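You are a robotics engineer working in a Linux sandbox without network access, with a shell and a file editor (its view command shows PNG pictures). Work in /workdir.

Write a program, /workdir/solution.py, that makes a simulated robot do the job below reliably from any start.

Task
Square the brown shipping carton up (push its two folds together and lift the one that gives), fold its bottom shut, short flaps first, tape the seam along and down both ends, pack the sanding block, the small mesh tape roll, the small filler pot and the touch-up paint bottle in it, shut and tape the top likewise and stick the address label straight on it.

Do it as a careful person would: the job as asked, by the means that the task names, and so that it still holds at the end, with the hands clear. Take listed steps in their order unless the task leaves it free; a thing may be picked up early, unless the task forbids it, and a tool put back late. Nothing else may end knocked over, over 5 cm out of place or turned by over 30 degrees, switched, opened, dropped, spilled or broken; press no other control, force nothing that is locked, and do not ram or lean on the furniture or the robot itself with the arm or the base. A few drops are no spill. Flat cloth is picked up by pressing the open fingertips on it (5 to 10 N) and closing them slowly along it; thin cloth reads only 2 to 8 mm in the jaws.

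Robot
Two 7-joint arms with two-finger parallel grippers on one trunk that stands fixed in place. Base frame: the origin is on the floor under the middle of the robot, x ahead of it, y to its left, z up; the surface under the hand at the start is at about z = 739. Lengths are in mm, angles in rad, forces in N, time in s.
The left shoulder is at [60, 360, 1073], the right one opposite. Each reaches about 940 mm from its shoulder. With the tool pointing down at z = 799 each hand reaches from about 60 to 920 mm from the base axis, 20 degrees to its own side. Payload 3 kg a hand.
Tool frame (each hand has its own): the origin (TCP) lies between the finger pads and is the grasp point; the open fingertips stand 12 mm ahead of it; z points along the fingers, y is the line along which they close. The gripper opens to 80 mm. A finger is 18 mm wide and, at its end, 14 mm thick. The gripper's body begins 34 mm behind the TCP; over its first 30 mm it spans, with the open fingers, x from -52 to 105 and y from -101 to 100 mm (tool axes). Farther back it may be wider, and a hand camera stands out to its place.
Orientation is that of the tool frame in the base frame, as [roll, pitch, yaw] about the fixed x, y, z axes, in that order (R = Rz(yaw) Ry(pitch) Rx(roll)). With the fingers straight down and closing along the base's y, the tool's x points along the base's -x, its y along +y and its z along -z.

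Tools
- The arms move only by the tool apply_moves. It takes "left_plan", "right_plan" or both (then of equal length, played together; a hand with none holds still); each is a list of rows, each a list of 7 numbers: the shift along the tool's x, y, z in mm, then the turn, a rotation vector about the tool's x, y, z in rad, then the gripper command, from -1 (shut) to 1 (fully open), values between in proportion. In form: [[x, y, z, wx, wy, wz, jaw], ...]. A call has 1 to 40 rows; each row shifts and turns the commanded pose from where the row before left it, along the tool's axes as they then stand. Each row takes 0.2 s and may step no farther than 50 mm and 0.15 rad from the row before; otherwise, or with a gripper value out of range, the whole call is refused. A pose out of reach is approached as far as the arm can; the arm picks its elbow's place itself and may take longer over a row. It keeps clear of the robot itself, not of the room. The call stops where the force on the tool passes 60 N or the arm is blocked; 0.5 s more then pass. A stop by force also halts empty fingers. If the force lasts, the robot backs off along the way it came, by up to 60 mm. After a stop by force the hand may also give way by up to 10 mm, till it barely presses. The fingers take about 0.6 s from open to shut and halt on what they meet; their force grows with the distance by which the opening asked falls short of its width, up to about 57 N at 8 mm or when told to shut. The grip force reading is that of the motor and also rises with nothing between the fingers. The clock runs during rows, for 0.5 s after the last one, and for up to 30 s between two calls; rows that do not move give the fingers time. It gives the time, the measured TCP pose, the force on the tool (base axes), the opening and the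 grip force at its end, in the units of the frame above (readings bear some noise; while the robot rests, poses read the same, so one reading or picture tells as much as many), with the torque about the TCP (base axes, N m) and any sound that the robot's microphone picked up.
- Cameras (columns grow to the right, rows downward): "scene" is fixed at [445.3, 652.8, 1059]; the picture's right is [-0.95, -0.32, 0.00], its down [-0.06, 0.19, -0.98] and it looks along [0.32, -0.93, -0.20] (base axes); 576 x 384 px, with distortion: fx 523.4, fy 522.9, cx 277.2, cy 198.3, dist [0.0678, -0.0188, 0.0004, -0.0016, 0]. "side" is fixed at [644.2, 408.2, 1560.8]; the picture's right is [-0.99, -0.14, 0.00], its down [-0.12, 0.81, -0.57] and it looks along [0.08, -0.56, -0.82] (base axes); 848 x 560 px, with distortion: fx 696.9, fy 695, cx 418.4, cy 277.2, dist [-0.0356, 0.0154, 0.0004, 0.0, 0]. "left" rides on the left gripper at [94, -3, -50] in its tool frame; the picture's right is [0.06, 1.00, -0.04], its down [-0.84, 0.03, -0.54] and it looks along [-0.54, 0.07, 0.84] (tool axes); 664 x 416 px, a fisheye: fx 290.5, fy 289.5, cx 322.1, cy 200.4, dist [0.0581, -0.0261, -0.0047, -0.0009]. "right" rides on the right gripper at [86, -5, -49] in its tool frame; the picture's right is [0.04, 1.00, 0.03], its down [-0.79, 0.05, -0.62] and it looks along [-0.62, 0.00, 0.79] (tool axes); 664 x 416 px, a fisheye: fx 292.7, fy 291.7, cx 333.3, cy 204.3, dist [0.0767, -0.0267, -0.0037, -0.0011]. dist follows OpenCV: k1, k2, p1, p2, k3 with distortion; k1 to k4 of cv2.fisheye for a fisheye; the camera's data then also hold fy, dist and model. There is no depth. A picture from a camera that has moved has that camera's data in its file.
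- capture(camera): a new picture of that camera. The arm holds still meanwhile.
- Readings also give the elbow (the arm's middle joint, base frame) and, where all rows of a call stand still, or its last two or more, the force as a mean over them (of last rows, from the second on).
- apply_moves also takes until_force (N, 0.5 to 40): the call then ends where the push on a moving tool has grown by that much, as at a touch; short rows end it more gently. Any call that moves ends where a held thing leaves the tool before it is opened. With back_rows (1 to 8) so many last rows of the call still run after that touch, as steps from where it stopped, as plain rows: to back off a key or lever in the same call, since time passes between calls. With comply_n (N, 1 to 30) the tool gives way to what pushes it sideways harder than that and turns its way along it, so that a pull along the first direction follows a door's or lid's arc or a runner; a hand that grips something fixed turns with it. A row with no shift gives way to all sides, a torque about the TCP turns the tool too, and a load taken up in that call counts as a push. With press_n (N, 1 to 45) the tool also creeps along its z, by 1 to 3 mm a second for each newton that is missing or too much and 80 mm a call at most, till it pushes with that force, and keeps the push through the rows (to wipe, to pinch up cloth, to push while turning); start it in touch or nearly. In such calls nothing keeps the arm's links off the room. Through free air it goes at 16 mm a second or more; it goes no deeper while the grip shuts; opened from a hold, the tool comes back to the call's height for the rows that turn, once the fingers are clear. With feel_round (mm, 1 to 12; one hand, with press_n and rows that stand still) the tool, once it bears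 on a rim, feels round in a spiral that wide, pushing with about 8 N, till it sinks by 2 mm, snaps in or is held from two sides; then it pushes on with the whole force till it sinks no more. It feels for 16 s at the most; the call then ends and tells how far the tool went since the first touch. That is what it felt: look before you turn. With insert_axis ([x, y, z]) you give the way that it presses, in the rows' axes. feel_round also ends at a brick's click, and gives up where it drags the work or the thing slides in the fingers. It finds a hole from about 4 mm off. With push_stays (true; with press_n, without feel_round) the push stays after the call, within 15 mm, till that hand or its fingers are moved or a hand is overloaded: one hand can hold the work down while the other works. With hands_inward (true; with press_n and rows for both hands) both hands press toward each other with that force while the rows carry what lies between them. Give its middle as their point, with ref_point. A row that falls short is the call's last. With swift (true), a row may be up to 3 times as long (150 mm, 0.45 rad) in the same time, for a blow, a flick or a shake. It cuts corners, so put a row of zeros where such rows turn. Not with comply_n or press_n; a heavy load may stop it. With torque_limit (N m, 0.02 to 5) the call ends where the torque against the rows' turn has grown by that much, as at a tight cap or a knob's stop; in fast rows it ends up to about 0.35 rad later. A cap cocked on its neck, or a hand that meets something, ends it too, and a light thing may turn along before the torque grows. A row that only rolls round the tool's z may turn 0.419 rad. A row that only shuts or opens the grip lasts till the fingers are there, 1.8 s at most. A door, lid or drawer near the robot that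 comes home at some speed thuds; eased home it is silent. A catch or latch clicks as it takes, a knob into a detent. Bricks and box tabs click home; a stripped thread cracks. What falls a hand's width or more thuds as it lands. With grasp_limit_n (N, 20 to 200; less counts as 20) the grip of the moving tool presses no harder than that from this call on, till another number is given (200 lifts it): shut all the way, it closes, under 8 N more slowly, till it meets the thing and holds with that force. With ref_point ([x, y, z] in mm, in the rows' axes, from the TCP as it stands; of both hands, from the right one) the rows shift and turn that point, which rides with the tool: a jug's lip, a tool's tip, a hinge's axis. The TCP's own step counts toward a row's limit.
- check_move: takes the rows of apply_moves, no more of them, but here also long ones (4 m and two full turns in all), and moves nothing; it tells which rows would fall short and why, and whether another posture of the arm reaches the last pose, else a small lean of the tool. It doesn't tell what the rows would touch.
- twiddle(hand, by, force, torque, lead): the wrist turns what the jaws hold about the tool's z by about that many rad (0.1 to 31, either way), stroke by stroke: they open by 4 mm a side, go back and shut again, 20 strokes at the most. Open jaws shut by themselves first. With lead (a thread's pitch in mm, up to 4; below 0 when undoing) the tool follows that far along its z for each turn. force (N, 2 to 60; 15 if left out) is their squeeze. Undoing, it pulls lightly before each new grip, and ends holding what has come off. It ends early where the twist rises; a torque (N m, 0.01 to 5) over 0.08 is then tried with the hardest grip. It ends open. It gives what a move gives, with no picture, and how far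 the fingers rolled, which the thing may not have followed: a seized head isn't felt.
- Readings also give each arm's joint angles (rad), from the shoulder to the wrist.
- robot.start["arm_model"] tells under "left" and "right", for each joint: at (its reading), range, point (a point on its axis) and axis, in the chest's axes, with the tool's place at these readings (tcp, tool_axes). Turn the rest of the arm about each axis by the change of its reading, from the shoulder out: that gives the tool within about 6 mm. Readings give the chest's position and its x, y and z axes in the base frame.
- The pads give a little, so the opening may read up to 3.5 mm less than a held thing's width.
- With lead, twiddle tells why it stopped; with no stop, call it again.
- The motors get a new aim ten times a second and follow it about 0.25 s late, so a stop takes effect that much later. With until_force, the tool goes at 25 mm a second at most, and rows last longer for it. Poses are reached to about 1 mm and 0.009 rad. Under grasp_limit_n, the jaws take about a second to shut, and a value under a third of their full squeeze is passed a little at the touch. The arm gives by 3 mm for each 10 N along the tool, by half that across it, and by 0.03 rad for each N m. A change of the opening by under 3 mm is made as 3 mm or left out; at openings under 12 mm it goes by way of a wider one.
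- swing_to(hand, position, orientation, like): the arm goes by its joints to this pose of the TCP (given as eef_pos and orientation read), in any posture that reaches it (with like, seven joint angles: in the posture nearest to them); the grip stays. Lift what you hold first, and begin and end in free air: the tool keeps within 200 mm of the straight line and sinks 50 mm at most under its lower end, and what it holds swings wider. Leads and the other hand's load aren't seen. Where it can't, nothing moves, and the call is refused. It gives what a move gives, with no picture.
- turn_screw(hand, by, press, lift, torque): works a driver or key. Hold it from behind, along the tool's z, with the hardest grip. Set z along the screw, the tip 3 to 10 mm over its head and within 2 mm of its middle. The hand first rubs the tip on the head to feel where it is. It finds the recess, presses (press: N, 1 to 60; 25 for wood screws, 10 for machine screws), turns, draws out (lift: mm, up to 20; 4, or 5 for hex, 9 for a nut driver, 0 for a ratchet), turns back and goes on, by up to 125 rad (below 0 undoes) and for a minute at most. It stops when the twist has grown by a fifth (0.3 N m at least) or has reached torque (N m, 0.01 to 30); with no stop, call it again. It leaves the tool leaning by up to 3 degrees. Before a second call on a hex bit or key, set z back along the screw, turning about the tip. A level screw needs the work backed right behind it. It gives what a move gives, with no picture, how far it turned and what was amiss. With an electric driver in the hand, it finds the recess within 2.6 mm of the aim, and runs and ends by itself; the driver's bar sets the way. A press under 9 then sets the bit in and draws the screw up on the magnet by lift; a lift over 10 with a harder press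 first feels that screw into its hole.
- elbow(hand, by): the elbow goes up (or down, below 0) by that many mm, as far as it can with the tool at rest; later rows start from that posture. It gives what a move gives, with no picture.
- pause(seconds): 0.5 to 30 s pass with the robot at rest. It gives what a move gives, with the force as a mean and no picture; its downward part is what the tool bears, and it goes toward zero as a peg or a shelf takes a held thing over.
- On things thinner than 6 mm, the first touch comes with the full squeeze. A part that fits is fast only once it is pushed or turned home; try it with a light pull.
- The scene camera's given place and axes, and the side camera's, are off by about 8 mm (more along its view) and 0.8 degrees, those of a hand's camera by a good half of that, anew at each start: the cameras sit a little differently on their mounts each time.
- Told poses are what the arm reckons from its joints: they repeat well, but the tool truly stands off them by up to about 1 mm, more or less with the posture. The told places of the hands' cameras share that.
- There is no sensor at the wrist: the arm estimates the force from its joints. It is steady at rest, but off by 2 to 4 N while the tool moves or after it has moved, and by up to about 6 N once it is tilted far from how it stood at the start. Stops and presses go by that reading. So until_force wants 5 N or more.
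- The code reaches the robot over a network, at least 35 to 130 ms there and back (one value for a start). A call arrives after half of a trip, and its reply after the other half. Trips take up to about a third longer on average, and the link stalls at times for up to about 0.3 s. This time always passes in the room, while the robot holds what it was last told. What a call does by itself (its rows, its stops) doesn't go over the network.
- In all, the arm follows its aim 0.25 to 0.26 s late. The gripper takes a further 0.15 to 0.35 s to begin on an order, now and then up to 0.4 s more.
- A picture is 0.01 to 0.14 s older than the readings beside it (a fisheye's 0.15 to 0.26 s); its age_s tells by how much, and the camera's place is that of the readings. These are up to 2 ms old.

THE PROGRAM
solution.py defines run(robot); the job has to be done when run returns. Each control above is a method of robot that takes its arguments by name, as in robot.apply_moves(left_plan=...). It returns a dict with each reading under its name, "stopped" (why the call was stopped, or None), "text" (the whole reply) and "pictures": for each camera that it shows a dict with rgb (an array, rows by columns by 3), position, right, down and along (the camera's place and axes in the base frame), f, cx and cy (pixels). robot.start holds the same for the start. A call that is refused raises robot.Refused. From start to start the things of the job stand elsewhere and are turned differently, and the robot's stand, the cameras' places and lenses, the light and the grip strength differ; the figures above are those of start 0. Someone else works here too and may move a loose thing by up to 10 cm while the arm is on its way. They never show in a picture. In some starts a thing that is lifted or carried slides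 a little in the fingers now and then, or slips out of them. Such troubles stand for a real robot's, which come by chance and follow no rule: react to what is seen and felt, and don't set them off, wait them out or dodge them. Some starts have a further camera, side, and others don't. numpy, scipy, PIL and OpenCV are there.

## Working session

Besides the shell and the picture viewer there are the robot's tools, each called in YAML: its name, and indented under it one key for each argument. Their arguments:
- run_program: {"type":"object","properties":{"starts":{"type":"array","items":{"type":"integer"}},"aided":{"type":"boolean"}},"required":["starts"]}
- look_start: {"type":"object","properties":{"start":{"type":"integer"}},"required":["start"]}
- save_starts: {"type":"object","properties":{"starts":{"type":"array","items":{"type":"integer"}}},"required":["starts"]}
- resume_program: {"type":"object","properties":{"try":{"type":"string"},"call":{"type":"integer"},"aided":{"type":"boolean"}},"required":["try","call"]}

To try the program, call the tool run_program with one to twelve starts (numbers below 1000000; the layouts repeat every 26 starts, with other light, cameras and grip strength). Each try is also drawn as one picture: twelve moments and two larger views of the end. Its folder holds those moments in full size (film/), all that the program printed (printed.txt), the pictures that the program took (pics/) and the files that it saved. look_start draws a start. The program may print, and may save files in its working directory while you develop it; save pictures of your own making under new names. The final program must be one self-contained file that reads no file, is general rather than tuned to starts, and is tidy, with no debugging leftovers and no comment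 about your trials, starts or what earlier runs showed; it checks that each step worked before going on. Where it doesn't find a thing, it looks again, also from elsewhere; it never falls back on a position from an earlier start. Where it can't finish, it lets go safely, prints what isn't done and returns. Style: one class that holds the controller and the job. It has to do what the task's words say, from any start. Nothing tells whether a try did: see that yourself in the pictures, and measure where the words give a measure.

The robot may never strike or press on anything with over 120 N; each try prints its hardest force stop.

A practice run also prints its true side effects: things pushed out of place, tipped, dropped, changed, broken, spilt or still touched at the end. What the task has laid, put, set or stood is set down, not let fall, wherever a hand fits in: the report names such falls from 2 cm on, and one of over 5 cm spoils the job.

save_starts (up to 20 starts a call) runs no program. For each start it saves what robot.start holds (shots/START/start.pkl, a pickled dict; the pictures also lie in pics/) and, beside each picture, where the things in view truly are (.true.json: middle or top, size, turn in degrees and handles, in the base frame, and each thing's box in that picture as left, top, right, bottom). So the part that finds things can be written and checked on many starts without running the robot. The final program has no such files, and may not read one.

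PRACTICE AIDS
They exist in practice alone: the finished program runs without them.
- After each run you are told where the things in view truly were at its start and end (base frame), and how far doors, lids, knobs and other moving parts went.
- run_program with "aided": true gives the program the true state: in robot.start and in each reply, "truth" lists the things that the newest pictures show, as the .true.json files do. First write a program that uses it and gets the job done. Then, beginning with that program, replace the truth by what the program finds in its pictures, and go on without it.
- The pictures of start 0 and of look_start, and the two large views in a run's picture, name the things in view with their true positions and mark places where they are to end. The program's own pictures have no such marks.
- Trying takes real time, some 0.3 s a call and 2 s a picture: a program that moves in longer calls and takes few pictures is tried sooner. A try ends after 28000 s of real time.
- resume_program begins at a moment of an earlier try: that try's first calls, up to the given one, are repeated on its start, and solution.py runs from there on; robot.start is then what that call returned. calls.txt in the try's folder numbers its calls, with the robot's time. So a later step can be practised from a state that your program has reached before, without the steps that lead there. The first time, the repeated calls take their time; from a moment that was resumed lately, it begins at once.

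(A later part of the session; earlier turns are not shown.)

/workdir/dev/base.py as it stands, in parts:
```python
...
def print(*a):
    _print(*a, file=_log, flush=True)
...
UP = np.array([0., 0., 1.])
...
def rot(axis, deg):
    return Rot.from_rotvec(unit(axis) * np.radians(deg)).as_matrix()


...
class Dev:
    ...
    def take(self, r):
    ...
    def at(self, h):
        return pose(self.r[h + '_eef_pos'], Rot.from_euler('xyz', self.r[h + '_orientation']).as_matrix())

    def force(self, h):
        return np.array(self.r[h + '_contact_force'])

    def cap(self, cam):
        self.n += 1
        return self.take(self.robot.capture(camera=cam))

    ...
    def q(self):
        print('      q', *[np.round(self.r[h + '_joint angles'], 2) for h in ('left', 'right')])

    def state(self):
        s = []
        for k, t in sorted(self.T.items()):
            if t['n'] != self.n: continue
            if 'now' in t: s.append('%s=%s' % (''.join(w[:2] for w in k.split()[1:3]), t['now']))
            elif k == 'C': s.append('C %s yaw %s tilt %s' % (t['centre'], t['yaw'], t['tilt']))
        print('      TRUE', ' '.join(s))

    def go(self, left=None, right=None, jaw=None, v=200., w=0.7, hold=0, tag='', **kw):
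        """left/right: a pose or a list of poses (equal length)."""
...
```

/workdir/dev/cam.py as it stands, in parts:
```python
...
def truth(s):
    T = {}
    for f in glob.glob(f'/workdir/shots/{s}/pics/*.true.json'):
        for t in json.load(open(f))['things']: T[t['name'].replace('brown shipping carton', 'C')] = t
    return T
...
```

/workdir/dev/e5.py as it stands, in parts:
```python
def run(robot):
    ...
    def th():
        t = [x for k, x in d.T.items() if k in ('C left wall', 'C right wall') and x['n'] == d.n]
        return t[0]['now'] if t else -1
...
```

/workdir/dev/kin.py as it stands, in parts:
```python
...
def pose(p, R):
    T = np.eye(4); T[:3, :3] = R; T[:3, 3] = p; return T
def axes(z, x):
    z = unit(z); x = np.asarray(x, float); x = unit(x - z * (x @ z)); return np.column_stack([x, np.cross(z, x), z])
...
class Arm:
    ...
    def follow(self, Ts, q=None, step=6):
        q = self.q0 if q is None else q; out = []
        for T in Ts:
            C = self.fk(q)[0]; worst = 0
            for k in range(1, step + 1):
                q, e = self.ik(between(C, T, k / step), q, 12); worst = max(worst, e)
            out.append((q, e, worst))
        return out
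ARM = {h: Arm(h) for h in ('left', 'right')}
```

```bash
cd /workdir && cat dev/cam.py && cat dev/kin.py && cat montage.py last.sh && ls runs runs/009_start8 runs/009_start8/pics && cat runs/009_start8/calls.txt && cat runs/009_start8/log.txt
```

```text
import numpy as np, cv2, json, glob, pickle
def project(P, X):
    X = np.asarray(X, float) - P['position']
    x, y, z = X @ np.array(P['right']), X @ np.array(P['down']), X @ np.array(P['along'])
    k = P['dist']
    if P['model'] == 'fisheye':
        r = np.hypot(x, y) + 1e-9
        t = np.arctan2(r, z)
        d = t * (1 + k[0] * t**2 + k[1] * t**4 + k[2] * t**6 + k[3] * t**8)
        d = np.where(t < 1.12, d, 50)
        a, b = d * x / r, d * y / r
    else:
        z = np.maximum(z, 1e-3)
        x, y = x / z, y / z
        r2 = x * x + y * y
        g = np.where(r2 < 1.2, 1 + k[0] * r2 + k[1] * r2**2 + k[4] * r2**3, 50)
        a = x * g + 2 * k[2] * x * y + k[3] * (r2 + 2 * x * x)
        b = y * g + k[2] * (r2 + 2 * y * y) + 2 * k[3] * x * y
    return np.stack([P['f'] * a + P['cx'], P['fy'] * b + P['cy']], -1)
def load(f):
    P = json.load(open(f.replace('.png', '.json')))
    P['rgb'] = cv2.imread(f)[:, :, ::-1].copy()
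    for k in ('position', 'right', 'down', 'along'): P[k] = np.array(P[k])
    return P
def plane(P, o, ex, ey, w, h, s=1.):
    """picture on plane: centre o, columns along ex, rows along ey, w x h mm, s px/mm"""
    a = (np.arange(int(w * s)) + .5) / s - w / 2; b = (np.arange(int(h * s)) + .5) / s - h / 2
    X = np.array(o, float) + a[None, :, None] * np.array(ex) + b[:, None, None] * np.array(ey)
    uv = project(P, X).astype(np.float32)
    return cv2.remap(P['rgb'], uv[..., 0], uv[..., 1], cv2.INTER_CUBIC)
def truth(s):
    T = {}
    for f in glob.glob(f'/workdir/shots/{s}/pics/*.true.json'):
        for t in json.load(open(f))['things']: T[t['name'].replace('brown shipping carton', 'C')] = t
    return T
def grid(im, s, step=20, col=(0, 255, 255)):
    im = im.copy(); h, w = im.shape[:2]
    o = im.copy()
    for k in range(-50, 50):
        x = int(w / 2 + k * step * s); y = int(h / 2 + k * step * s)
        if 0 <= x < w: cv2.line(o, (x, 0), (x, h), col, 1)
        if 0 <= y < h: cv2.line(o, (0, y), (w, y), col, 1)
    im = cv2.addWeighted(im, .75, o, .25, 0)
    for k in range(-50, 50):
        x = int(w / 2 + k * step * s); y = int(h / 2 + k * step * s)
        if 0 <= x < w: cv2.putText(im, str(k * step), (x + 1, 10), 0, .35, (255, 255, 255))
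        if 0 <= y < h: cv2.putText(im, str(k * step), (0, y - 1), 0, .35, (255, 255, 255))
    return im
def save(f, im): cv2.imwrite(f, im[:, :, ::-1] if im.ndim == 3 else im)
def tile(ims, cols):
    h = max(i.shape[0] for i in ims); w = max(i.shape[1] for i in ims)
    M = np.zeros((h * ((len(ims) + cols - 1) // cols), w * cols, 3), np.uint8)
    for k, i in enumerate(ims):
        if i.ndim == 2: i = np.dstack([i] * 3)
        M[k // cols * h:k // cols * h + i.shape[0], k % cols * w:k % cols * w + i.shape[1]] = i
    return M
import numpy as np, pickle
from scipy.spatial.transform import Rotation as Rot
np.set_printoptions(precision=2, suppress=True, linewidth=200)
UP = np.array([0., 0., 1.])
def unit(v):
    v = np.asarray(v, float); return v / np.linalg.norm(v)
def rot(axis, deg): return Rot.from_rotvec(unit(axis) * np.radians(deg)).as_matrix()
def pose(p, R):
    T = np.eye(4); T[:3, :3] = R; T[:3, 3] = p; return T
def axes(z, x):
    z = unit(z); x = np.asarray(x, float); x = unit(x - z * (x @ z)); return np.column_stack([x, np.cross(z, x), z])
def between(A, B, s):
    w = Rot.from_matrix(A[:3, :3].T @ B[:3, :3]).as_rotvec()
    return pose(A[:3, 3] * (1 - s) + B[:3, 3] * s, A[:3, :3] @ Rot.from_rotvec(w * s).as_matrix())
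S = pickle.load(open('/workdir/shots/0/start.pkl', 'rb'))
class Arm:
    def __init__(self, h):
        m = S['arm_model'][h]; c = np.array([0, 0, 1073.])
        self.q0 = np.array(m['at']); self.lim = np.array(m['range']); self.p = np.array(m['point']) + c
        self.a = np.array([unit(a) for a in m['axis']])
        self.T0 = pose(np.array(m['tcp']) + c, Rot.from_matrix(np.array(m['tool_axes']).T).as_matrix())
        self.K = [np.array([[0, -a[2], a[1]], [a[2], 0, -a[0]], [-a[1], a[0], 0]]) for a in self.a]
        self.K2 = [k @ k for k in self.K]
    def fk(self, q):
        R = np.eye(3); t = np.zeros(3); P = np.zeros((7, 3)); A = np.zeros((7, 3)); I = np.eye(3)
        for i in range(7):
            P[i] = R @ self.p[i] + t; A[i] = R @ self.a[i]; d = q[i] - self.q0[i]
            R = R @ (I + np.sin(d) * self.K[i] + (1 - np.cos(d)) * self.K2[i]); t = P[i] - R @ self.p[i]
        return pose(t, R) @ self.T0, P, A
    def ik(self, T, q, n=30, null=.05):
        q = np.array(q, float); mid = self.lim.mean(1); half = (self.lim[:, 1] - self.lim[:, 0]) / 2
        for it in range(n):
            C, P, A = self.fk(q)
            e = np.r_[(T[:3, 3] - C[:3, 3]) / 300, Rot.from_matrix(T[:3, :3] @ C[:3, :3].T).as_rotvec()]
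            J = np.r_[np.cross(A, C[:3, 3] - P).T / 300, A.T]
            Ji = J.T @ np.linalg.inv(J @ J.T + 2e-3 * np.eye(6))
            g = -((q - mid) / half) ** 7 * 3; g[2] -= .15 * q[2]
            dq = Ji @ e + (np.eye(7) - Ji @ J) @ g * null * (it < n - 5)
            q = np.clip(q + dq * min(1, .3 / (abs(dq).max() + 1e-9)), self.lim[:, 0], self.lim[:, 1]); q[3] = max(q[3], .5)
        C, P, A = self.fk(q)
        return q, np.linalg.norm(T[:3, 3] - C[:3, 3]) + 300 * Rot.from_matrix(T[:3, :3] @ C[:3, :3].T).magnitude()
    def follow(self, Ts, q=None, step=6):
        q = self.q0 if q is None else q; out = []
        for T in Ts:
            C = self.fk(q)[0]; worst = 0
            for k in range(1, step + 1):
                q, e = self.ik(between(C, T, k / step), q, 12); worst = max(worst, e)
            out.append((q, e, worst))
        return out
ARM = {h: Arm(h) for h in ('left', 'right')}
import sys
from PIL import Image, ImageDraw
def montage(files,out,cols=3,w=640,labels=None):
    ims=[Image.open(f).convert('RGB') for f in files]
    h=max(int(i.height*w/i.width) for i in ims)
    rows=(len(ims)+cols-1)//cols
    M=Image.new('RGB',(cols*w,rows*h))
    for k,i in enumerate(ims):
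        i=i.resize((w,int(i.height*w/i.width)),Image.LANCZOS)
        ImageDraw.Draw(i).text((3,3),(labels[k] if labels else files[k][-30:]),fill=(255,255,0))
        M.paste(i,((k%cols)*w,(k//cols)*h))
    M.save(out)
if __name__=='__main__':
    montage(sys.argv[4:],sys.argv[1],int(sys.argv[2]),int(sys.argv[3]))
#!/bin/bash
# prints the newest run folder
ls -d /workdir/runs/* | sort -V | tail -${1:-1}
runs:
002_start0
003_start12
004_start12
005_start12
006_start8
007_start8
008_start8
009_start8

runs/009_start8:
calls.txt
film
film.png
log.txt
pics
printed.txt
solution.py

runs/009_start8/pics:
000_left.json
000_left.png
000_right.json
000_right.png
000_scene.json
000_scene.png
000_side.json
000_side.png
031_side.json
031_side.png
035_side.json
035_side.png
1 2.8 s apply_moves
2 4.2 s apply_moves
3 5.2 s apply_moves
4 6.2 s apply_moves
5 8.0 s apply_moves
6 8.8 s apply_moves
7 9.6 s apply_moves
8 11.2 s apply_moves
9 13.0 s apply_moves
10 14.4 s apply_moves
11 16.2 s apply_moves
12 17.8 s apply_moves
13 19.9 s apply_moves
14 21.4 s apply_moves
15 24.2 s apply_moves
16 26.0 s apply_moves
17 28.2 s apply_moves
18 30.1 s apply_moves
19 33.5 s apply_moves
20 35.5 s apply_moves
21 36.9 s apply_moves
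22 41.1 s apply_moves
23 42.1 s apply_moves
24 42.2 s capture
25 46.5 s apply_moves
26 47.9 s apply_moves
27 48.0 s capture
      q [ 0.32  0.77  0.2   1.47 -0.02  0.89  0.18] [ 0.05  0.3  -0.    2.23 -0.42  0.77 -0.9 ]
2 down FL [ 0.  -0.7 -0.6] FR [ 1.1 -0.4  0.2] th 2.0 tilt 0 C [-290.   -0.    2.] dL [0.3 0.3] dR [-0.7 -0.1] 
      MISS left [ 2.07  3.84 -0.49] 0.011
      MISS right [-1.19 -3.39  0.01] 0.006
3 sq 4 FL [-6.8  0.  -1.9] FR [9.9 0.6 2.7] th 2.0 tilt 0 C [-291.   -0.    2.] dL [-4.3 -0.5] dR [3.6 0. ] 
      MISS left [ 2.16  5.09 -0.69] 0.01
      MISS right [-1.48 -4.34 -0.09] 0.004
4 sq 5 FL [-7.8  0.5 -2.2] FR [11.   1.4  2.3] th 2.0 tilt 1 C [-291.   -0.    8.] dL [-5.5 -0.7] dR [ 4.6 -0.1] 
      MISS left [ 2.24  5.11 -0.49] 0.012
      MISS right [-2.06 -5.76 -0.09] 0.009
5 sq 7 FL [-7.9 -0.4 -0.7] FR [14.2  1.3  3.1] th 2.0 tilt 8 C [-290.   -0.   40.] dL [-5.5 -0.5] dR [ 6.1 -0.1] 
      MISS left [3.92 7.78 1.01] 0.012
      MISS right [-3.04 -8.13 -0.09] 0.011
6 sq 10 FL [-14.4   0.4  -0.1] FR [20.4 -0.4  5.2] th 2.0 tilt 8 C [-290.    1.   42.] dL [-8.6  1. ] dR [ 8.7 -0.1] 
      MISS left [4.2  7.99 0.51] 0.012
      MISS right [-2.63 -8.84  0.01] 0.011
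7 sq 12 FL [-13.7   0.7   0.1] FR [21.2 -0.5  5.7] th 15.5 tilt 14 C [-291.    1.   30.] dL [-8.9  0.5] dR [9.2 0. ] 
      MISS left [1.09 3.41 1.41] 0.006
      MISS right [-1.47 -3.64 -0.59] 0.006
8 25 FL [-5.7 -0.6  1.2] FR [ 8.9 -1.3  4.2] th 26.9 tilt 25 C [-306.   -1.   52.] dL [-3.6  1.4] dR [ 3.9 -0.6] 
      MISS left [3.23 6.97 1.26] 0.017
      MISS right [-0.8  -5.41  1.91] 0.025
9 40 FL [-11.4  -1.6   1.2] FR [15.8 -1.9  5. ] th 31.3 tilt 36 C [-327.    1.   86.] dL [-7.6  1.3] dR [5.4 1.9] 
      MISS left [2.74 6.4  2.39] 0.018
      MISS right [ 1.43 -4.79  7.62] 0.045
10 60 FL [-10.9  -0.2   0.5] FR [16.4  0.9 16. ] th 60.3 tilt 60 C [-359.    1.  106.] dL [-6.9  2.4] dR [4.2 7.6] 
      MISS left [1.86 3.96 4.82] 0.018
      MISS right [ 0.02 -2.38  2.51] 0.025
11 75 FL [-5.9 -1.1  6.5] FR [ 5.8 -0.9  7.8] th 77.6 tilt 78 C [-333.    0.  120.] dL [-4.3  4.8] dR [2.3 2.5] 
      MISS left [0.55 1.37 3.74] 0.012
12 85 FL [-0.8 -1.   5.7] FR [ 1.3  1.2 -1. ] th 89.9 tilt 90 C [-314.    1.  124.] dL [-1.5  3.7] dR [-0.4  0.7] 
13 right away FL [-0.6 -1.7  6.1] FR [-1.4  0.3  0.8] th 90.2 tilt 90 C [-314.   -0.  124.] dL [-0.4  4.1] dR [-0.4  0.1] 
      MISS left [0.29 0.11 4.44] 0.009
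14 lean FL [-0.9 -2.4  8.2] FR [-1.3 -0.8 -0.3] th 90.6 tilt 91 C [-313.    0.  124.] dL [-0.2  4.4] dR [-0.6 -0.2] 
15 top FL [-1.2 -1.9 -1. ] FR [-1.3  0.3  0.4] th 28.7 tilt 0 C [-313.   -1.    2.] dL [-0.8  0.4] dR [-0.9 -0.2] 
16 left off FL [-0.6 -2.4 -0.7] FR [-1.3 -1.1 -2.6] th 28.7 tilt 0 C [-313.   -1.    2.] dL [-0.8  0.8] dR [-0.9  0.1] 
17 110 FL [-0.2 -2.4 -0.1] FR [-1.5 -0.9 -0.1] th 28.7 tilt 0 C [-313.   -1.    2.] dL [-0.8  0.7] dR [-0.4 -0.3] 
18 125 FL [-0.6 -2.6  0.1] FR [-1.1 -0.  -1.3] th 28.7 tilt 0 C [-313.   -1.    2.] dL [-0.8  0.6] dR [-1.  -0.6] 
19 90 FL [-0.8 -2.4 -0.7] FR [-0.6  1.1 -2.4] th 28.7 tilt 0 C [-313.   -1.    2.] dL [-0.7  0.7] dR [-0.5 -0.6] 
20 left clamp FL [-1.3 -1.9 -0.8] FR [-1.7  0.3 -2. ] th 21.2 tilt 0 C [-307.   -1.    2.] dL [-1.   0.1] dR [-0.6 -0.6] 
      q [-0.28  1.18  0.89  1.6   1.34  0.77 -1.02] [-0.73  0.28  0.99  2.11 -0.07  0.77 -1.  ]
21 right off FL [-0.4 -2.9 -0.9] FR [-0.6  1.6 -0.8] th 21.2 tilt 0 C [-307.   -1.    2.] dL [-0.6  0.3] dR [-0.3  0.6] 
22 right clamp FL [-0.5 -1.7 -0.8] FR [ 2.6  0.5 -3.1] th 14.0 tilt 0 C [-357.    1.    2.] dL [0.4 0.5] dR [-0.4 -0.9] 
      q [-0.28  1.18  0.89  1.6   1.34  0.77 -1.02] [-1.18  1.02  1.06  2.28  1.74  0.72 -1.57]
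23 squeeze FL [-1.9 -1.9  0.2] FR [ 2.2  2.1 -4.9] th 12.9 tilt 0 C [-366.    2.    2.] dL [-0.5  0.5] dR [-0.8 -0.3] 
25 tipped FL [-0.4 -2.1 -0.2] FR [-0.2  1.  -1.6] th 12.9 tilt 0 C [-366.    2.    2.] dL [0.  0.7] dR [-0.7  0.1] 
      q [0.06 1.08 0.49 1.26 0.91 1.06 1.03] [-0.94  0.78  0.93  2.15  1.12  0.66  0.67]
26 open FL [-0.  -2.7 -0.3] FR [-1.  -1.1 -2.5] th 12.9 tilt 0 C [-366.    2.    2.] dL [-0.2  0.9] dR [-0.8  0.3] 
C {'centre': [694.0, -5.0, 737.0], 'foot_top_z': [735.0, 739.0], 'n': 27}
C inside {'top': [651.0, 8.0, 824.0], 'n': 27}
C back bottom flap {'centre': [556.0, -137.0, 779.0], 'pivot': [598.0, -149.0, 779.0], 'now': 0.0, 'n': 27}
C back wall {'centre': [646.0, -164.0, 779.0], 'pivot': [612.0, -279.0, 777.0], 'now': 167.1, 'n': 27}
C left bottom flap {'centre': [619.0, 57.0, 759.0], 'pivot': [660.0, 44.0, 760.0], 'now': 0.5, 'n': 27}
C back top flap {'centre': [736.0, -191.0, 779.0], 'pivot': [695.0, -179.0, 779.0], 'now': 0.1, 'n': 27}
C front bottom flap {'centre': [604.0, 22.0, 737.0], 'pivot': [645.0, 9.0, 737.0], 'now': 0.0, 'n': 27}
C left wall {'centre': [705.0, 31.0, 760.0], 'pivot': [681.0, -49.0, 777.0], 'now': 12.9, 'n': 27}
C front top flap {'centre': [784.0, -32.0, 737.0], 'pivot': [742.0, -20.0, 737.0], 'now': 0.0, 'n': 27}
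C left top flap {'centre': [791.0, 5.0, 759.0], 'pivot': [749.0, 17.0, 760.0], 'now': 0.5, 'n': 27}
```

View /workdir/runs/009_start8/film.png

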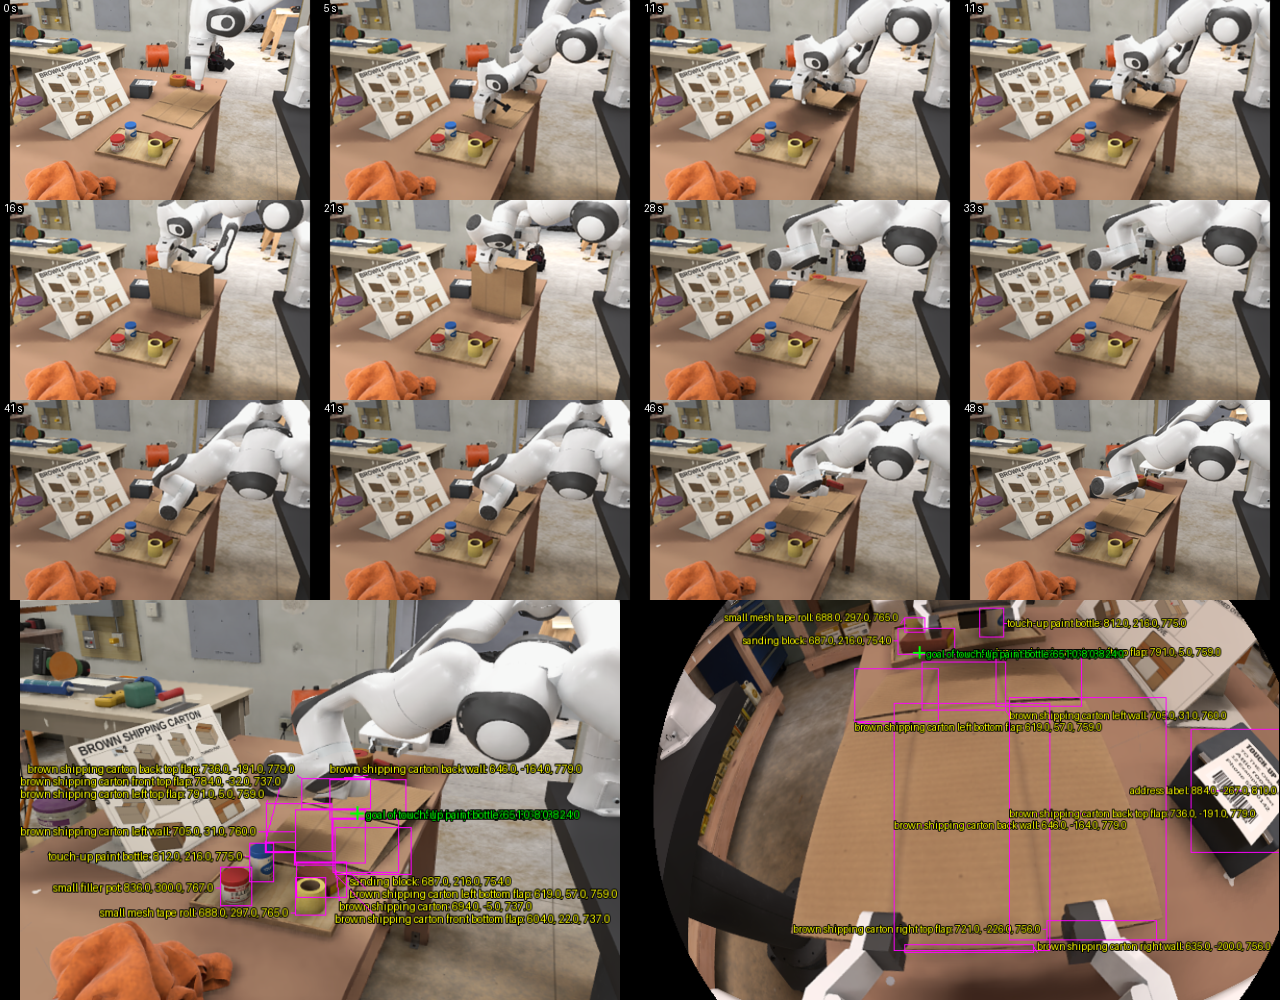

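View /workdir/start0/pics/000_side.png

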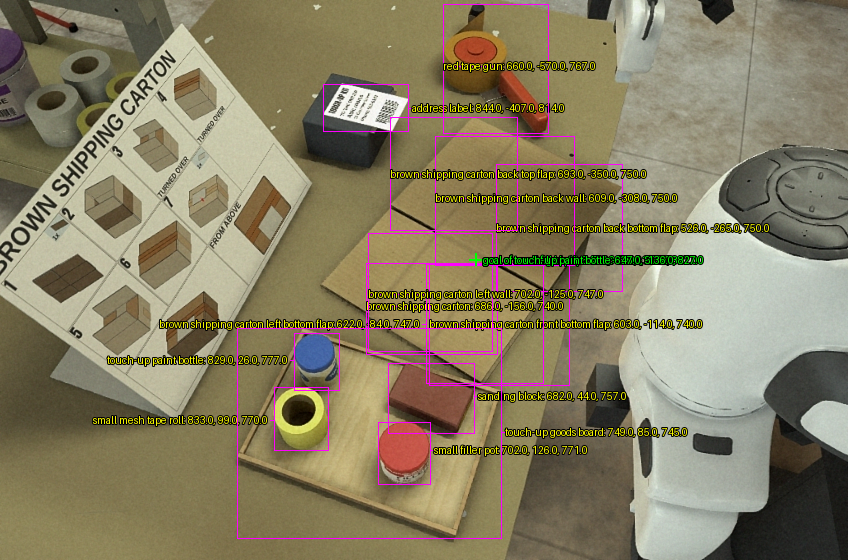

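```bash
cd /workdir && python3 -c "
import sys; sys.path.insert(0,'dev')
from cam import *
T=truth(8)
for k in ('C','red tape gun','address label','touch-up goods board'): print(k,T.get(k))
"
cat > dev/e6.py <<'EOF'

def run(robot):
    d = Dev(robot)
    d.show = d.state = lambda *a: None
    C = d.T['C']
    z0 = 735.5
    print(C)
    a = np.radians(YAW); u = np.array([np.cos(a), np.sin(a), 0]); v = np.cross(UP, u)
    o = np.array(CEN) + 290 * u; o[2] = z0
    def P(a, c, b=0): return o + a * u + b * v + c * UP
    def L(a, c, lean, y=40, z=12):
        R = rot(v, -lean) @ axes(-UP, -v)
        return pose(P(a, c) - R @ [0, y, z], R)
    def Rr(a, c, lean):  # lean>0 outward
        R = rot(v, lean) @ axes(-UP, u)
        return pose(P(a, c) - R @ [9, 0, 12], R)
    def th():
        t = [x for k, x in d.T.items() if k in ('C left wall', 'C right wall') and x['n'] == d.n]
        return t[0]['now'] if t else -1
    def rep(tag):
        f = lambda h: np.round([d.force(h) @ u, d.force(h) @ v, d.force(h)[2]], 1)
        print(d.n, tag, 'FL', f('left'), 'FR', f('right'), 'th', th(), 'tilt', d.T['C']['tilt'], 'C', np.round(np.array([u, v, UP]) @ (np.array(d.T['C']['centre']) - o)), 'dL', np.round(np.array([u, UP]) @ (d.at('left') - d.cmd['left'])[:3, 3], 1), 'dR', np.round(np.array([u, UP]) @ (d.at('right') - d.cmd['right'])[:3, 3], 1), (d.r['stopped'] or '')[:80])
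    c = P(-314 + 87, 0)
    d.go(right=[Rr(-155, 275, 40), Rr(-155, 245, 40)], v=60); rep('top')
    d.go(left=[L(-316, 262, 20), L(-420, 262, 60)]); rep('left off')
    def clamp(s, a, out, h=140, b=135.5):
        R = rot(u, -a) @ axes(v * np.cos(np.radians(68)) - s * u * np.sin(np.radians(68)), -v)
        t = np.radians(a)
        return pose(c + s * u * (89 + out) + UP * (h * np.cos(t) + b * np.sin(t) + 4 * min(1, 4 * np.sin(2 * t))) + v * 20 * a / 90 - R @ [9, 0, 12], R)
    d.go(left=[clamp(-1, 0, 70), clamp(-1, 0, 0)], jaw={'left': 60}); rep('left clamp'); d.q()
    d.go(right=[Rr(-155, 275, 40), Rr(-80, 275, 40)]); rep('right off')
    d.go(right=[clamp(1, 0, 60), clamp(1, 0, 3)], jaw={'right': 60}); rep('right clamp'); d.q()
    d.go(clamp(-1, 0, -4), clamp(1, 0, -4), v=30); rep('squeeze')
    d.cap('side')
    A = range(10, 91, 10)
    d.go([clamp(-1, a, -4) for a in A], [clamp(1, a, -4) for a in A]); rep('tipped'); d.q()
    d.go(clamp(-1, 90, 30), clamp(1, 90, 30), v=50); rep('open')
    d.cap('side')
    for k, t in d.T.items():
        if k[0] == 'C': print(k, {a: b for a, b in t.items() if a in ('centre', 'pivot', 'now', 'n', 'top', 'foot_top_z')})
EOF
```

```text
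C {'name': 'brown shipping carton', 'centre': [670.0, -77.0, 737.0], 'size': [240.0, 101.0, 4.0], 'yaw': -107.0, 'tilt': 0, 'foot_top_z': [735.0, 739.0], 'box': [93, 161, 198, 245]}
red tape gun {'name': 'red tape gun', 'centre': [702.0, -464.0, 764.0], 'size': [307.0, 125.0, 58.0], 'yaw': -39.0, 'tilt': 0, 'foot_top_z': [735.0, 793.0], 'handles': [[618.0, -419.0, 764.0]], 'box': [-9, 156, 33, 265]}
address label {'name': 'address label', 'centre': [884.0, -267.0, 810.0], 'size': [76.0, 114.0, 0.0], 'yaw': -86.0, 'tilt': 0, 'foot_top_z': [810.0, 811.0], 'box': [58, 286, 109, 325]}
touch-up goods board {'name': 'touch-up goods board', 'centre': [763.0, 259.0, 741.0], 'size': [198.0, 284.0, 12.0], 'yaw': -96.0, 'tilt': 0, 'foot_top_z': [735.0, 748.0], 'box': [271, 166, 418, 309]}
```

```bash
cd /workdir && sed -i 's/YAW/-107/; s/CEN/[670.,-77,737]/' dev/e6.py && cat dev/base.py dev/e6.py > solution.py
```

```text
(no output)
```

resume_program:
  try: "009_start8"
  call: 13
  aided: true

```text
start 8: the program ran to its end; ended at 40 s after 10 calls; force stops 1, the hardest at 67 N; side effects: owner carton is still touched; owner carton front bottom is still touched; picture: runs/010_start8/film.png
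truly, at the start (base frame, mm): brown shipping carton middle [670.0, -77.0, 737.0], turned -107.0 degrees; sanding block middle [687.0, 216.0, 754.0], turned 61.0 degrees; brown shipping carton inside top [628.0, -64.0, 824.0], turned -107.0 degrees; small mesh tape roll middle [688.0, 297.0, 765.0], turned -178.0 degrees; small filler pot middle [836.0, 300.0, 767.0], turned -134.0 degrees; touch-up paint bottle middle [812.0, 216.0, 775.0], turned 78.0 degrees; address label middle [884.0, -267.0, 810.0], turned -86.0 degrees; brown shipping carton back bottom flap middle [530.0, -211.0, 747.0], turned to 0.0 degrees (shut 90.0, open 0.0); touch-up goods board middle [763.0, 259.0, 741.0], turned -96.0 degrees; brown shipping carton back wall middle [620.0, -239.0, 747.0], turned to 178.0 degrees (shut 90.0, open 0.0); brown shipping carton left bottom flap middle [595.0, -17.0, 744.0], turned to 0.0 degrees (shut 90.0, open 0.0); brown shipping carton back top flap middle [710.0, -267.0, 747.0], turned to 0.0 degrees (shut 90.0, open 0.0); brown shipping carton front bottom flap middle [581.0, -49.0, 737.0], turned to 0.0 degrees (shut 90.0, open 0.0); brown shipping carton left wall middle [681.0, -43.0, 744.0], turned to 2.0 degrees (shut 90.0, open 0.0); brown shipping carton front top flap middle [760.0, -105.0, 737.0], turned to 0.0 degrees (shut 90.0, open 0.0); red tape gun middle [702.0, -464.0, 764.0], turned -39.0 degrees
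truly, at the end (base frame, mm): brown shipping carton middle [722.0, -111.0, 814.0], turned -108.0 degrees; sanding block middle [687.0, 216.0, 754.0], turned 61.0 degrees; brown shipping carton inside top [663.0, -150.0, 881.0], turned -108.0 degrees; small mesh tape roll middle [688.0, 297.0, 765.0], turned -178.0 degrees; small filler pot middle [836.0, 300.0, 767.0], turned -134.0 degrees; touch-up paint bottle middle [812.0, 216.0, 775.0], turned 78.0 degrees; address label middle [884.0, -267.0, 810.0], turned -86.0 degrees; brown shipping carton back wall middle [670.0, -275.0, 817.0], turned to 140.4 degrees (shut 90.0, open 0.0); brown shipping carton back bottom flap middle [581.0, -246.0, 817.0], turned to 0.1 degrees (shut 90.0, open 0.0); brown shipping carton left wall middle [724.0, -105.0, 894.0], turned to 39.6 degrees (shut 90.0, open 0.0); brown shipping carton left bottom flap middle [638.0, -77.0, 894.0], turned to -0.0 degrees (shut 90.0, open 0.0); brown shipping carton front bottom flap middle [632.0, -83.0, 815.0], turned to 1.3 degrees (shut 90.0, open 0.0); brown shipping carton right wall middle [668.0, -281.0, 737.0], turned to 39.6 degrees (shut 90.0, open 0.0); brown shipping carton right bottom flap middle [582.0, -254.0, 737.0], turned to 0.3 degrees (shut 90.0, open 0.0); brown shipping carton back top flap middle [759.0, -304.0, 817.0], turned to -1.0 degrees (shut 90.0, open 0.0); brown shipping carton left top flap middle [810.0, -132.0, 894.0], turned to 0.1 degrees (shut 90.0, open 0.0)
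truly, parts that move: brown shipping carton back bottom flap turns from 90 (shut) to 0 (open) degrees: 0 at the start, 0 to 0.1 on the way, 0.1 at the end; brown shipping carton back wall turns from 90 (shut) to 0 (open) degrees: 178 at the start, 89.8 to 178 on the way, 140.4 at the end; brown shipping carton left bottom flap turns from 90 (shut) to 0 (open) degrees: 0 at the start, -0.4 to 0 on the way, -0 at the end; brown shipping carton back top flap turns from 90 (shut) to 0 (open) degrees: 0 at the start, -1.3 to 0.1 on the way, -1 at the end; brown shipping carton front bottom flap turns from 90 (shut) to 0 (open) degrees: 0 at the start, 0 to 2.1 on the way, 1.3 at the end; brown shipping carton left wall turns from 90 (shut) to 0 (open) degrees: 2 at the start, 2 to 90.2 on the way, 39.6 at the end; brown shipping carton front top flap turns from 90 (shut) to 0 (open) degrees: 0 at the start, 0 to 0.1 on the way, 0.1 at the end; brown shipping carton left top flap turns from 90 (shut) to 0 (open) degrees: 0 at the start, 0 to 0.1 on the way, 0.1 at the end
```

```bash
cd /workdir && cat $(./last.sh)/log.txt; cat $(./last.sh)/calls.txt | tail -15; ls $(./last.sh)/pics
```

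```text
{'name': 'brown shipping carton', 'centre': [677.0, -54.0, 859.0], 'size': [240.0, 101.0, 4.0], 'yaw': 72.0, 'tilt': 90, 'foot_top_z': [739.0, 979.0], 'n': 0}
      MISS right [0.41 0.48 2.52] 0.004
1 top FL [-0.8 -0.6  5.3] FR [ 0.2 -3.1  6.6] th 90.2 tilt 90 C [-314.   -0.  124.] dL [0. 0.] dR [-0.6  2.5] 
      MISS left [ 0.    0.87 -4.34] 0.009
2 left off FL [ 0.1 -2.4 -1.8] FR [-2.7 -2.9  7.5] th 90.1 tilt 90 C [-314.   -0.  124.] dL [-0.8 -4.3] dR [-1.   2.5] 
      MISS left [-1.02  0.3  -4.5 ] 0.011
3 left clamp FL [-1.  -1.4 -0.5] FR [-3.3 -1.   8.6] th 89.6 tilt 90 C [-312.    1.  124.] dL [ 0.  -4.5] dR [-0.3  2.4] 
      q [-0.3   1.16  0.85  1.6   1.35  0.82 -1.01] [-0.93  0.29  1.13  2.22  0.69  0.59 -1.68]
4 right off FL [-0.  -1.4 -0.1] FR [-2.  -0.3 -0.7] th 56.0 tilt 56 C [-260.   -0.  102.] dL [ 0.8 -4.7] dR [-0.5  0.3] 
      MISS right [ -1.52 -18.78   1.  ] 0.039
5 right clamp FL [-32.3  -0.3   4.6] FR [39.  -1.  14.6] th 56.7 tilt 57 C [-289.    2.  102.] dL [-20.5  -2.6] dR [0. 0.] 
      q [-0.33  1.17  0.84  1.6   1.35  0.86 -1.  ] [-1.13  0.94  1.03  2.28  1.8   0.74 -1.56]
      MISS left [13.65 31.62 -1.1 ] 0.082
      MISS right [ -0.87 -17.78   3.8 ] 0.042
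6 squeeze FL [-4.7 -1.5 -1.1] FR [ 5.5 -1.   3.5] th 58.7 tilt 59 C [-302.    4.  106.] dL [0. 0.] dR [0. 0.] stopped in row 5 (right hand): the force on the tool passed its limit at 67 N (t
      MISS left [-0.7  -1.86 -2.35] 0.014
      MISS right [ 0.68  3.44 -2.15] 0.008
8 tipped FL [-1.1 -2.  -1.4] FR [-0.8 -0.  -2.9] th 33.6 tilt 64 C [-287.   97.  198.] dL [ 2.  -2.4] dR [-3.5 -2.2] 
      q [0.05 1.06 0.46 1.27 0.91 1.09 1.03] [-0.88  0.79  0.92  2.13  1.17  0.64  0.64]
      MISS left [-0.04 -2.77 -1.45] 0.014
      MISS right [ 0.22  3.46 -2.25] 0.007
9 open FL [-0.5 -1.9 -1.1] FR [-0.7  0.7 -3.6] th 39.6 tilt 40 C [-273.   60.   78.] dL [ 2.7 -1.5] dR [-3.4 -2.3] 
C {'centre': [722.0, -111.0, 814.0], 'foot_top_z': [736.0, 892.0], 'n': 10}
C inside {'top': [663.0, -150.0, 881.0], 'n': 10}
C left wall {'centre': [724.0, -105.0, 894.0], 'pivot': [698.0, -186.0, 892.0], 'now': 39.6, 'n': 10}
C left bottom flap {'centre': [638.0, -77.0, 894.0], 'pivot': [679.0, -90.0, 894.0], 'now': -0.0, 'n': 10}
C left top flap {'centre': [810.0, -132.0, 894.0], 'pivot': [768.0, -119.0, 894.0], 'now': 0.1, 'n': 10}
C front bottom flap {'centre': [632.0, -83.0, 815.0], 'pivot': [674.0, -95.0, 814.0], 'now': 1.3, 'n': 10}
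C front top flap {'centre': [811.0, -139.0, 814.0], 'pivot': [770.0, -126.0, 814.0], 'now': 0.1, 'n': 10}
C back wall {'centre': [670.0, -275.0, 817.0], 'pivot': [642.0, -362.0, 739.0], 'now': 140.4, 'n': 10}
C back top flap {'centre': [759.0, -304.0, 818.0], 'pivot': [718.0, -290.0, 817.0], 'now': -1.0, 'n': 10}
C back bottom flap {'centre': [581.0, -246.0, 817.0], 'pivot': [622.0, -260.0, 817.0], 'now': 0.1, 'n': 10}
C right wall {'centre': [668.0, -281.0, 737.0], 'pivot': [694.0, -200.0, 739.0], 'now': 39.6, 'n': 9}
C right bottom flap {'centre': [582.0, -254.0, 737.0], 'pivot': [624.0, -267.0, 737.0], 'now': 0.3, 'n': 10}
C right top flap {'centre': [756.0, -260.0, 779.0], 'pivot': [722.0, -234.0, 780.0], 'now': 2.6, 'n': 8}
9 13.0 s apply_moves
10 14.4 s apply_moves
11 16.2 s apply_moves
12 17.8 s apply_moves
13 19.9 s apply_moves
14 22.8 s apply_moves
15 24.7 s apply_moves
16 26.7 s apply_moves
17 28.0 s apply_moves
18 31.8 s apply_moves
19 33.5 s apply_moves
20 33.6 s capture
21 37.8 s apply_moves
22 39.4 s apply_moves
23 39.5 s capture
027_side.json
027_side.png
031_side.json
031_side.png
```

```bash
cd /workdir
cat > dev/k1.py <<'EOF'
import sys; sys.path.insert(0,'/workdir/dev')
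from kin import *; from cam import truth
print(ARM['right'].lim.T)
for pitch in (15,25,35):
  for yawo in (0,20):
    print('pitch',pitch,'out',yawo)
    for s in (0,1,2,3,5,8,10,12):
        C=truth(s)['C']; a=np.radians(C['yaw']); u=np.array([np.cos(a),np.sin(a),0]); v=np.cross(UP,u)
        c=np.array(C['centre'])+85*u
        def T(t,back=0):
            R=rot(u,-t)@rot(UP,yawo)@rot(u,-pitch)@axes(v,-UP)
            piv=c+87*u+135*v
            p=piv+rot(u,-t)@(-(255+back)*v+150*UP)-v*255*t/90
            return pose(p,R)
        o=ARM['right'].follow([T(0,50),T(0),T(45),T(90)])
        print(s,C['yaw'],c.round(),[round(x[1]) for x in o],o[1][0],o[3][0])
EOF
python3 dev/k1.py
```

```text
[[-2.86 -1.73 -2.86  0.1  -2.86 -0.58 -3.65]
 [ 2.86  1.73  2.86  3.04  2.86  3.12  2.08]]
pitch 15 out 0
0 -117.0 [ 647. -232.  740.] [0, 0, 0, 0] [-1.1  -1.4   2.13  2.77  0.73 -0.3   1.22] [-0.9   0.52  1.06  1.84 -0.31  1.27  0.75]
1 -102.0 [ 611. -275.  736.] [162, 232, 0, 0] [-1.3  -1.66  2.16  3.02  0.26 -0.58  1.77] [ 0.05  0.27 -0.09  1.88  0.07  1.25  0.14]
2 -79.0 [ 682. -265.  732.] [302, 251, 0, 0] [ 1.62 -1.69 -1.98  2.73 -0.14 -0.58 -1.67] [ 0.61  0.8  -0.86  1.33  0.49  1.51 -0.43]
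3 -106.0 [695. -82. 747.] [0, 0, 0, 0] [-1.12 -1.46  2.01  2.53  0.57 -0.26  1.23] [-2.18 -0.9   2.02  1.34  0.84  1.64  0.14]
5 -106.0 [ 682. -155.  735.] [0, 0, 0, 0] [-1.24 -1.41  2.09  2.66  0.54 -0.5   1.26] [-2.19 -0.82  2.02  1.51  0.76  1.55  0.02]
8 -107.0 [ 645. -158.  737.] [0, 0, 0, 0] [-1.11 -1.38  2.13  2.75  0.64 -0.45  1.24] [-0.64  0.55  0.94  1.74 -0.31  1.3   0.69]
10 -99.0 [685. -97. 739.] [0, 0, 0, 0] [-1.25 -1.42  2.05  2.62  0.44 -0.57  1.29] [-2.19 -0.91  2.03  1.35  0.81  1.63  0.  ]
12 -87.0 [690. -30. 745.] [105, 102, 0, 0] [-1.32 -1.48  1.97  2.55  0.21 -0.58  1.42] [-2.29 -1.06  2.04  0.98  0.89  1.77 -0.03]
pitch 15 out 20
0 -117.0 [ 647. -232.  740.] [100, 160, 0, 0] [-1.22 -1.57  2.07  2.9   0.24 -0.58  1.63] [ 0.59  0.29 -0.69  1.96  0.66  1.18  0.  ]
1 -102.0 [ 611. -275.  736.] [543, 540, 59, 1305] [-0.33  0.53  0.15  3.04 -0.26 -0.58 -0.23] [ 0.72  1.38 -2.51  0.67 -1.81 -0.58  2.08]
2 -79.0 [ 682. -265.  732.] [0, 0, 0, 0] [ 1.52 -1.51 -2.01  2.65 -0.29 -0.5  -1.51] [ 2.42 -1.03 -2.    1.23 -0.54  1.63  0.07]
3 -106.0 [695. -82. 747.] [101, 128, 0, 0] [-1.27 -1.49  1.97  2.63  0.19 -0.58  1.46] [-2.15 -0.83  1.98  1.53  1.12  1.57 -0.08]
5 -106.0 [ 682. -155.  735.] [239, 245, 0, 0] [-1.32 -1.61  2.01  2.77  0.19 -0.58  1.59] [-0.7   0.62  0.94  1.72 -0.08  1.13  0.43]
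8 -107.0 [ 645. -158.  737.] [190, 223, 0, 0] [-1.19 -1.61  2.05  2.87  0.21 -0.58  1.64] [ 0.7   0.39 -0.71  1.85  0.7   1.25 -0.05]
10 -99.0 [685. -97. 739.] [558, 384, 0, 0] [ 1.41  0.9  -0.79  2.75  0.34 -0.58  0.7 ] [ 0.69  0.63 -0.71  1.52  0.79  1.42 -0.08]
12 -87.0 [690. -30. 745.] [502, 445, 0, 0] [ 1.06  0.7  -0.58  2.7   0.08 -0.58  0.38] [-0.13  0.79  0.59  1.21 -0.01  1.4   0.25]
pitch 25 out 0
0 -117.0 [ 647. -232.  740.] [0, 0, 0, 0] [-1.18 -1.18  2.01  2.82  0.42 -0.34  1.27] [-0.67  0.52  0.79  1.7  -0.12  1.44  0.64]
1 -102.0 [ 611. -275.  736.] [197, 261, 0, 0] [-1.47 -1.3   2.01  3.04  0.07 -0.58  1.44] [-0.08  0.38  0.05  1.71  0.06  1.48  0.16]
2 -79.0 [ 682. -265.  732.] [282, 248, 0, 0] [ 1.81 -1.2  -2.    2.73 -0.   -0.58 -1.21] [ 2.62 -1.13 -1.93  0.99 -0.92  1.96  0.21]
3 -106.0 [695. -82. 747.] [0, 0, 0, 0] [-1.19 -1.22  1.95  2.56  0.28 -0.27  1.27] [-2.33 -1.03  2.    1.1   0.96  1.92  0.16]
5 -106.0 [ 682. -155.  735.] [0, 0, 0, 0] [-1.31 -1.2   2.    2.7   0.26 -0.5   1.28] [-0.46  0.79  0.86  1.35 -0.32  1.61  0.66]
8 -107.0 [ 645. -158.  737.] [0, 0, 0, 0] [-1.18 -1.18  2.02  2.79  0.34 -0.46  1.27] [-0.47  0.59  0.75  1.57 -0.16  1.5   0.6 ]
10 -99.0 [685. -97. 739.] [0, 0, 0, 0] [-1.32 -1.19  1.99  2.64  0.19 -0.56  1.27] [-2.34 -1.05  2.    1.08  0.92  1.92  0.02]
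12 -87.0 [690. -30. 745.] [91, 84, 0, 136] [-1.42 -1.18  1.98  2.55  0.05 -0.58  1.22] [-2.69 -1.25  2.27  0.5   0.92  2.11  0.21]
pitch 25 out 20
0 -117.0 [ 647. -232.  740.] [126, 176, 0, 0] [-1.36 -1.25  1.98  2.91  0.07 -0.58  1.38] [ 0.22  0.34 -0.34  1.82  0.58  1.37  0.05]
1 -102.0 [ 611. -275.  736.] [414, 424, 196, 1450] [-0.16  0.42  0.07  3.04 -0.18 -0.58 -0.11] [ 0.83  1.41 -2.69  0.66 -1.79 -0.58  2.08]
2 -79.0 [ 682. -265.  732.] [0, 0, 0, 0] [ 0.7   0.33 -0.86  2.53  2.28  1.03 -2.64] [ 0.22  0.96 -0.56  0.87  0.59  1.95 -0.46]
3 -106.0 [695. -82. 747.] [91, 113, 0, 0] [-1.38 -1.17  1.97  2.63  0.04 -0.58  1.23] [-2.28 -0.95  1.98  1.33  1.19  1.84 -0.06]
5 -106.0 [ 682. -155.  735.] [234, 242, 0, 0] [-1.49 -1.19  2.    2.78  0.03 -0.58  1.21] [-0.68  0.78  0.97  1.53 -0.13  1.37  0.46]
8 -107.0 [ 645. -158.  737.] [209, 233, 0, 0] [-1.35 -1.23  1.98  2.88  0.05 -0.58  1.31] [ 0.17  0.41 -0.15  1.71  0.51  1.4   0.06]
10 -99.0 [685. -97. 739.] [416, 300, 0, 0] [ 1.05  0.6  -0.52  2.72  0.25 -0.58  0.34] [ 0.37  0.67 -0.33  1.32  0.61  1.59  0.03]
12 -87.0 [690. -30. 745.] [346, 297, 0, 0] [ 0.8   0.57 -0.36  2.62 -0.   -0.58  0.21] [-0.03  1.    0.58  0.82 -0.03  1.74  0.26]
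pitch 35 out 0
0 -117.0 [ 647. -232.  740.] [0, 0, 0, 0] [-1.23 -0.97  1.88  2.84  0.13 -0.32  1.3 ] [-0.5   0.59  0.61  1.53 -0.    1.64  0.58]
1 -102.0 [ 611. -275.  736.] [151, 213, 0, 0] [-1.65 -0.86  1.97  3.03 -0.03 -0.58  1.  ] [-0.26  0.53  0.26  1.52 -0.    1.71  0.22]
2 -79.0 [ 682. -265.  732.] [187, 156, 0, 86] [ 2.01 -0.81 -2.1   2.7   0.09 -0.58 -0.85] [ 2.86 -1.28 -2.08  0.5  -1.01  2.28 -0.02]
3 -106.0 [695. -82. 747.] [55, 0, 0, 0] [-0.88  1.37  1.46  2.51 -2.44  1.7   1.95] [-0.26  1.2   1.19  0.8  -0.6   2.02  0.85]
5 -106.0 [ 682. -155.  735.] [0, 0, 0, 0] [-1.37 -0.98  1.93  2.7   0.01 -0.44  1.26] [-0.36  0.92  0.81  1.1  -0.27  1.85  0.65]
8 -107.0 [ 645. -158.  737.] [0, 0, 0, 0] [-1.23 -0.97  1.91  2.8   0.08 -0.42  1.26] [-0.36  0.69  0.64  1.39 -0.08  1.71  0.58]
10 -99.0 [685. -97. 739.] [0, 0, 0, 0] [-1.38 -0.97  1.94  2.64 -0.04 -0.48  1.22] [-2.6  -1.2   2.01  0.65  1.09  2.22  0.15]
12 -87.0 [690. -30. 745.] [34, 17, 0, 510] [-1.52 -0.91  2.01  2.54 -0.11 -0.58  1.07] [-2.86 -1.52  2.65  0.5   0.88  2.48  0.63]
pitch 35 out 20
0 -117.0 [ 647. -232.  740.] [88, 122, 0, 0] [-1.48 -0.89  1.95  2.9  -0.03 -0.58  1.07] [-0.07  0.44 -0.04  1.67  0.5   1.56  0.11]
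1 -102.0 [ 611. -275.  736.] [278, 301, 412, 1536] [-0.05  0.31  0.01  3.04 -0.15 -0.58 -0.05] [ 0.91  1.41 -2.75  0.65 -1.78 -0.58  2.08]
2 -79.0 [ 682. -265.  732.] [0, 0, 0, 203] [ 0.54  0.25 -0.65  2.48  2.15  0.74 -2.56] [-0.05  1.28  0.04  0.5   0.17  2.33 -0.24]
3 -106.0 [695. -82. 747.] [31, 43, 0, 0] [-1.48 -0.88  2.    2.61 -0.09 -0.58  1.03] [-2.43 -1.08  1.97  1.09  1.3   2.09 -0.  ]
5 -106.0 [ 682. -155.  735.] [155, 154, 0, 0] [-1.67 -0.8   2.08  2.75 -0.07 -0.58  0.87] [-0.52  0.85  0.83  1.31 -0.03  1.62  0.41]
8 -107.0 [ 645. -158.  737.] [149, 161, 0, 0] [-1.51 -0.83  2.01  2.86 -0.04 -0.58  0.95] [-0.17  0.54  0.25  1.54  0.36  1.57  0.17]
10 -99.0 [685. -97. 739.] [167, 153, 0, 0] [-1.73 -0.74  2.15  2.68 -0.1  -0.58  0.75] [-2.5  -1.13  1.97  0.98  1.28  2.15 -0.1 ]
12 -87.0 [690. -30. 745.] [193, 144, 0, 247] [ 0.54  0.47 -0.09  2.57  0.03 -0.58  0.05] [ 0.16  1.32  0.52  0.5  -0.01  2.22  0.26]
```

```bash
cd /workdir && python3 - <<'EOF'
s=open('dev/e6.py').read()
head=s[:s.index("    d.go(right=[Rr(-155, 275, 40), Rr(-155, 245")]
head=head.replace("    print(C)\n","").replace("'th', th(),","'th', th(), 'flap', d.T['C left bottom flap']['now'],")
open('dev/h6.py','w').write(head)
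open('dev/e7.py','w').write(head+'''
    def F(a, r=36, off=0):
        t = np.radians(a)
        R = rot(v, 14) @ axes(-UP, u)
        return pose(P(-165, 246 - r * np.sin(t) + (2 + off) * np.cos(t), -46 - r * np.cos(t) - (2 + off) * np.sin(t)) - R @ [9, 0, 12] - v * 13, R)
    d.go(right=[Rr(-70, 290, 14) @ pose([0, 100, 0], np.eye(3)), F(0, 50, 30)], jaw={'right': 0}); rep('over')
    for a in (20, 40, 60, 80):
        d.go(right=[F(x) for x in range(0, a + 1, 10)], v=60); rep('fold %d' % a)
        d.go(right=[F(x, 36, 5) for x in range(a, -1, -20)], v=100); rep('  back')
    d.go(right=[F(x) for x in range(0, 81, 10)], v=60); rep('fold')
    d.n += 1; d.take(robot.pause(seconds=10))
    d.go(right=[F(x, 36, 5) for x in range(80, -1, -20)], v=100); rep('  back after 10 s')
    d.go(right=[Rr(-70, 300, 14)])
    d.go(left=[L(-316, 262, 20), L(-420, 262, 60)]); rep('left off')
    d.cap('side')
    for k, t in d.T.items():
        if k[0] == 'C': print(k, {a: b for a, b in t.items() if a in ('now', 'n')})
''')
EOF
cat dev/base.py dev/e7.py > solution.py
```

```text
(no output)
```

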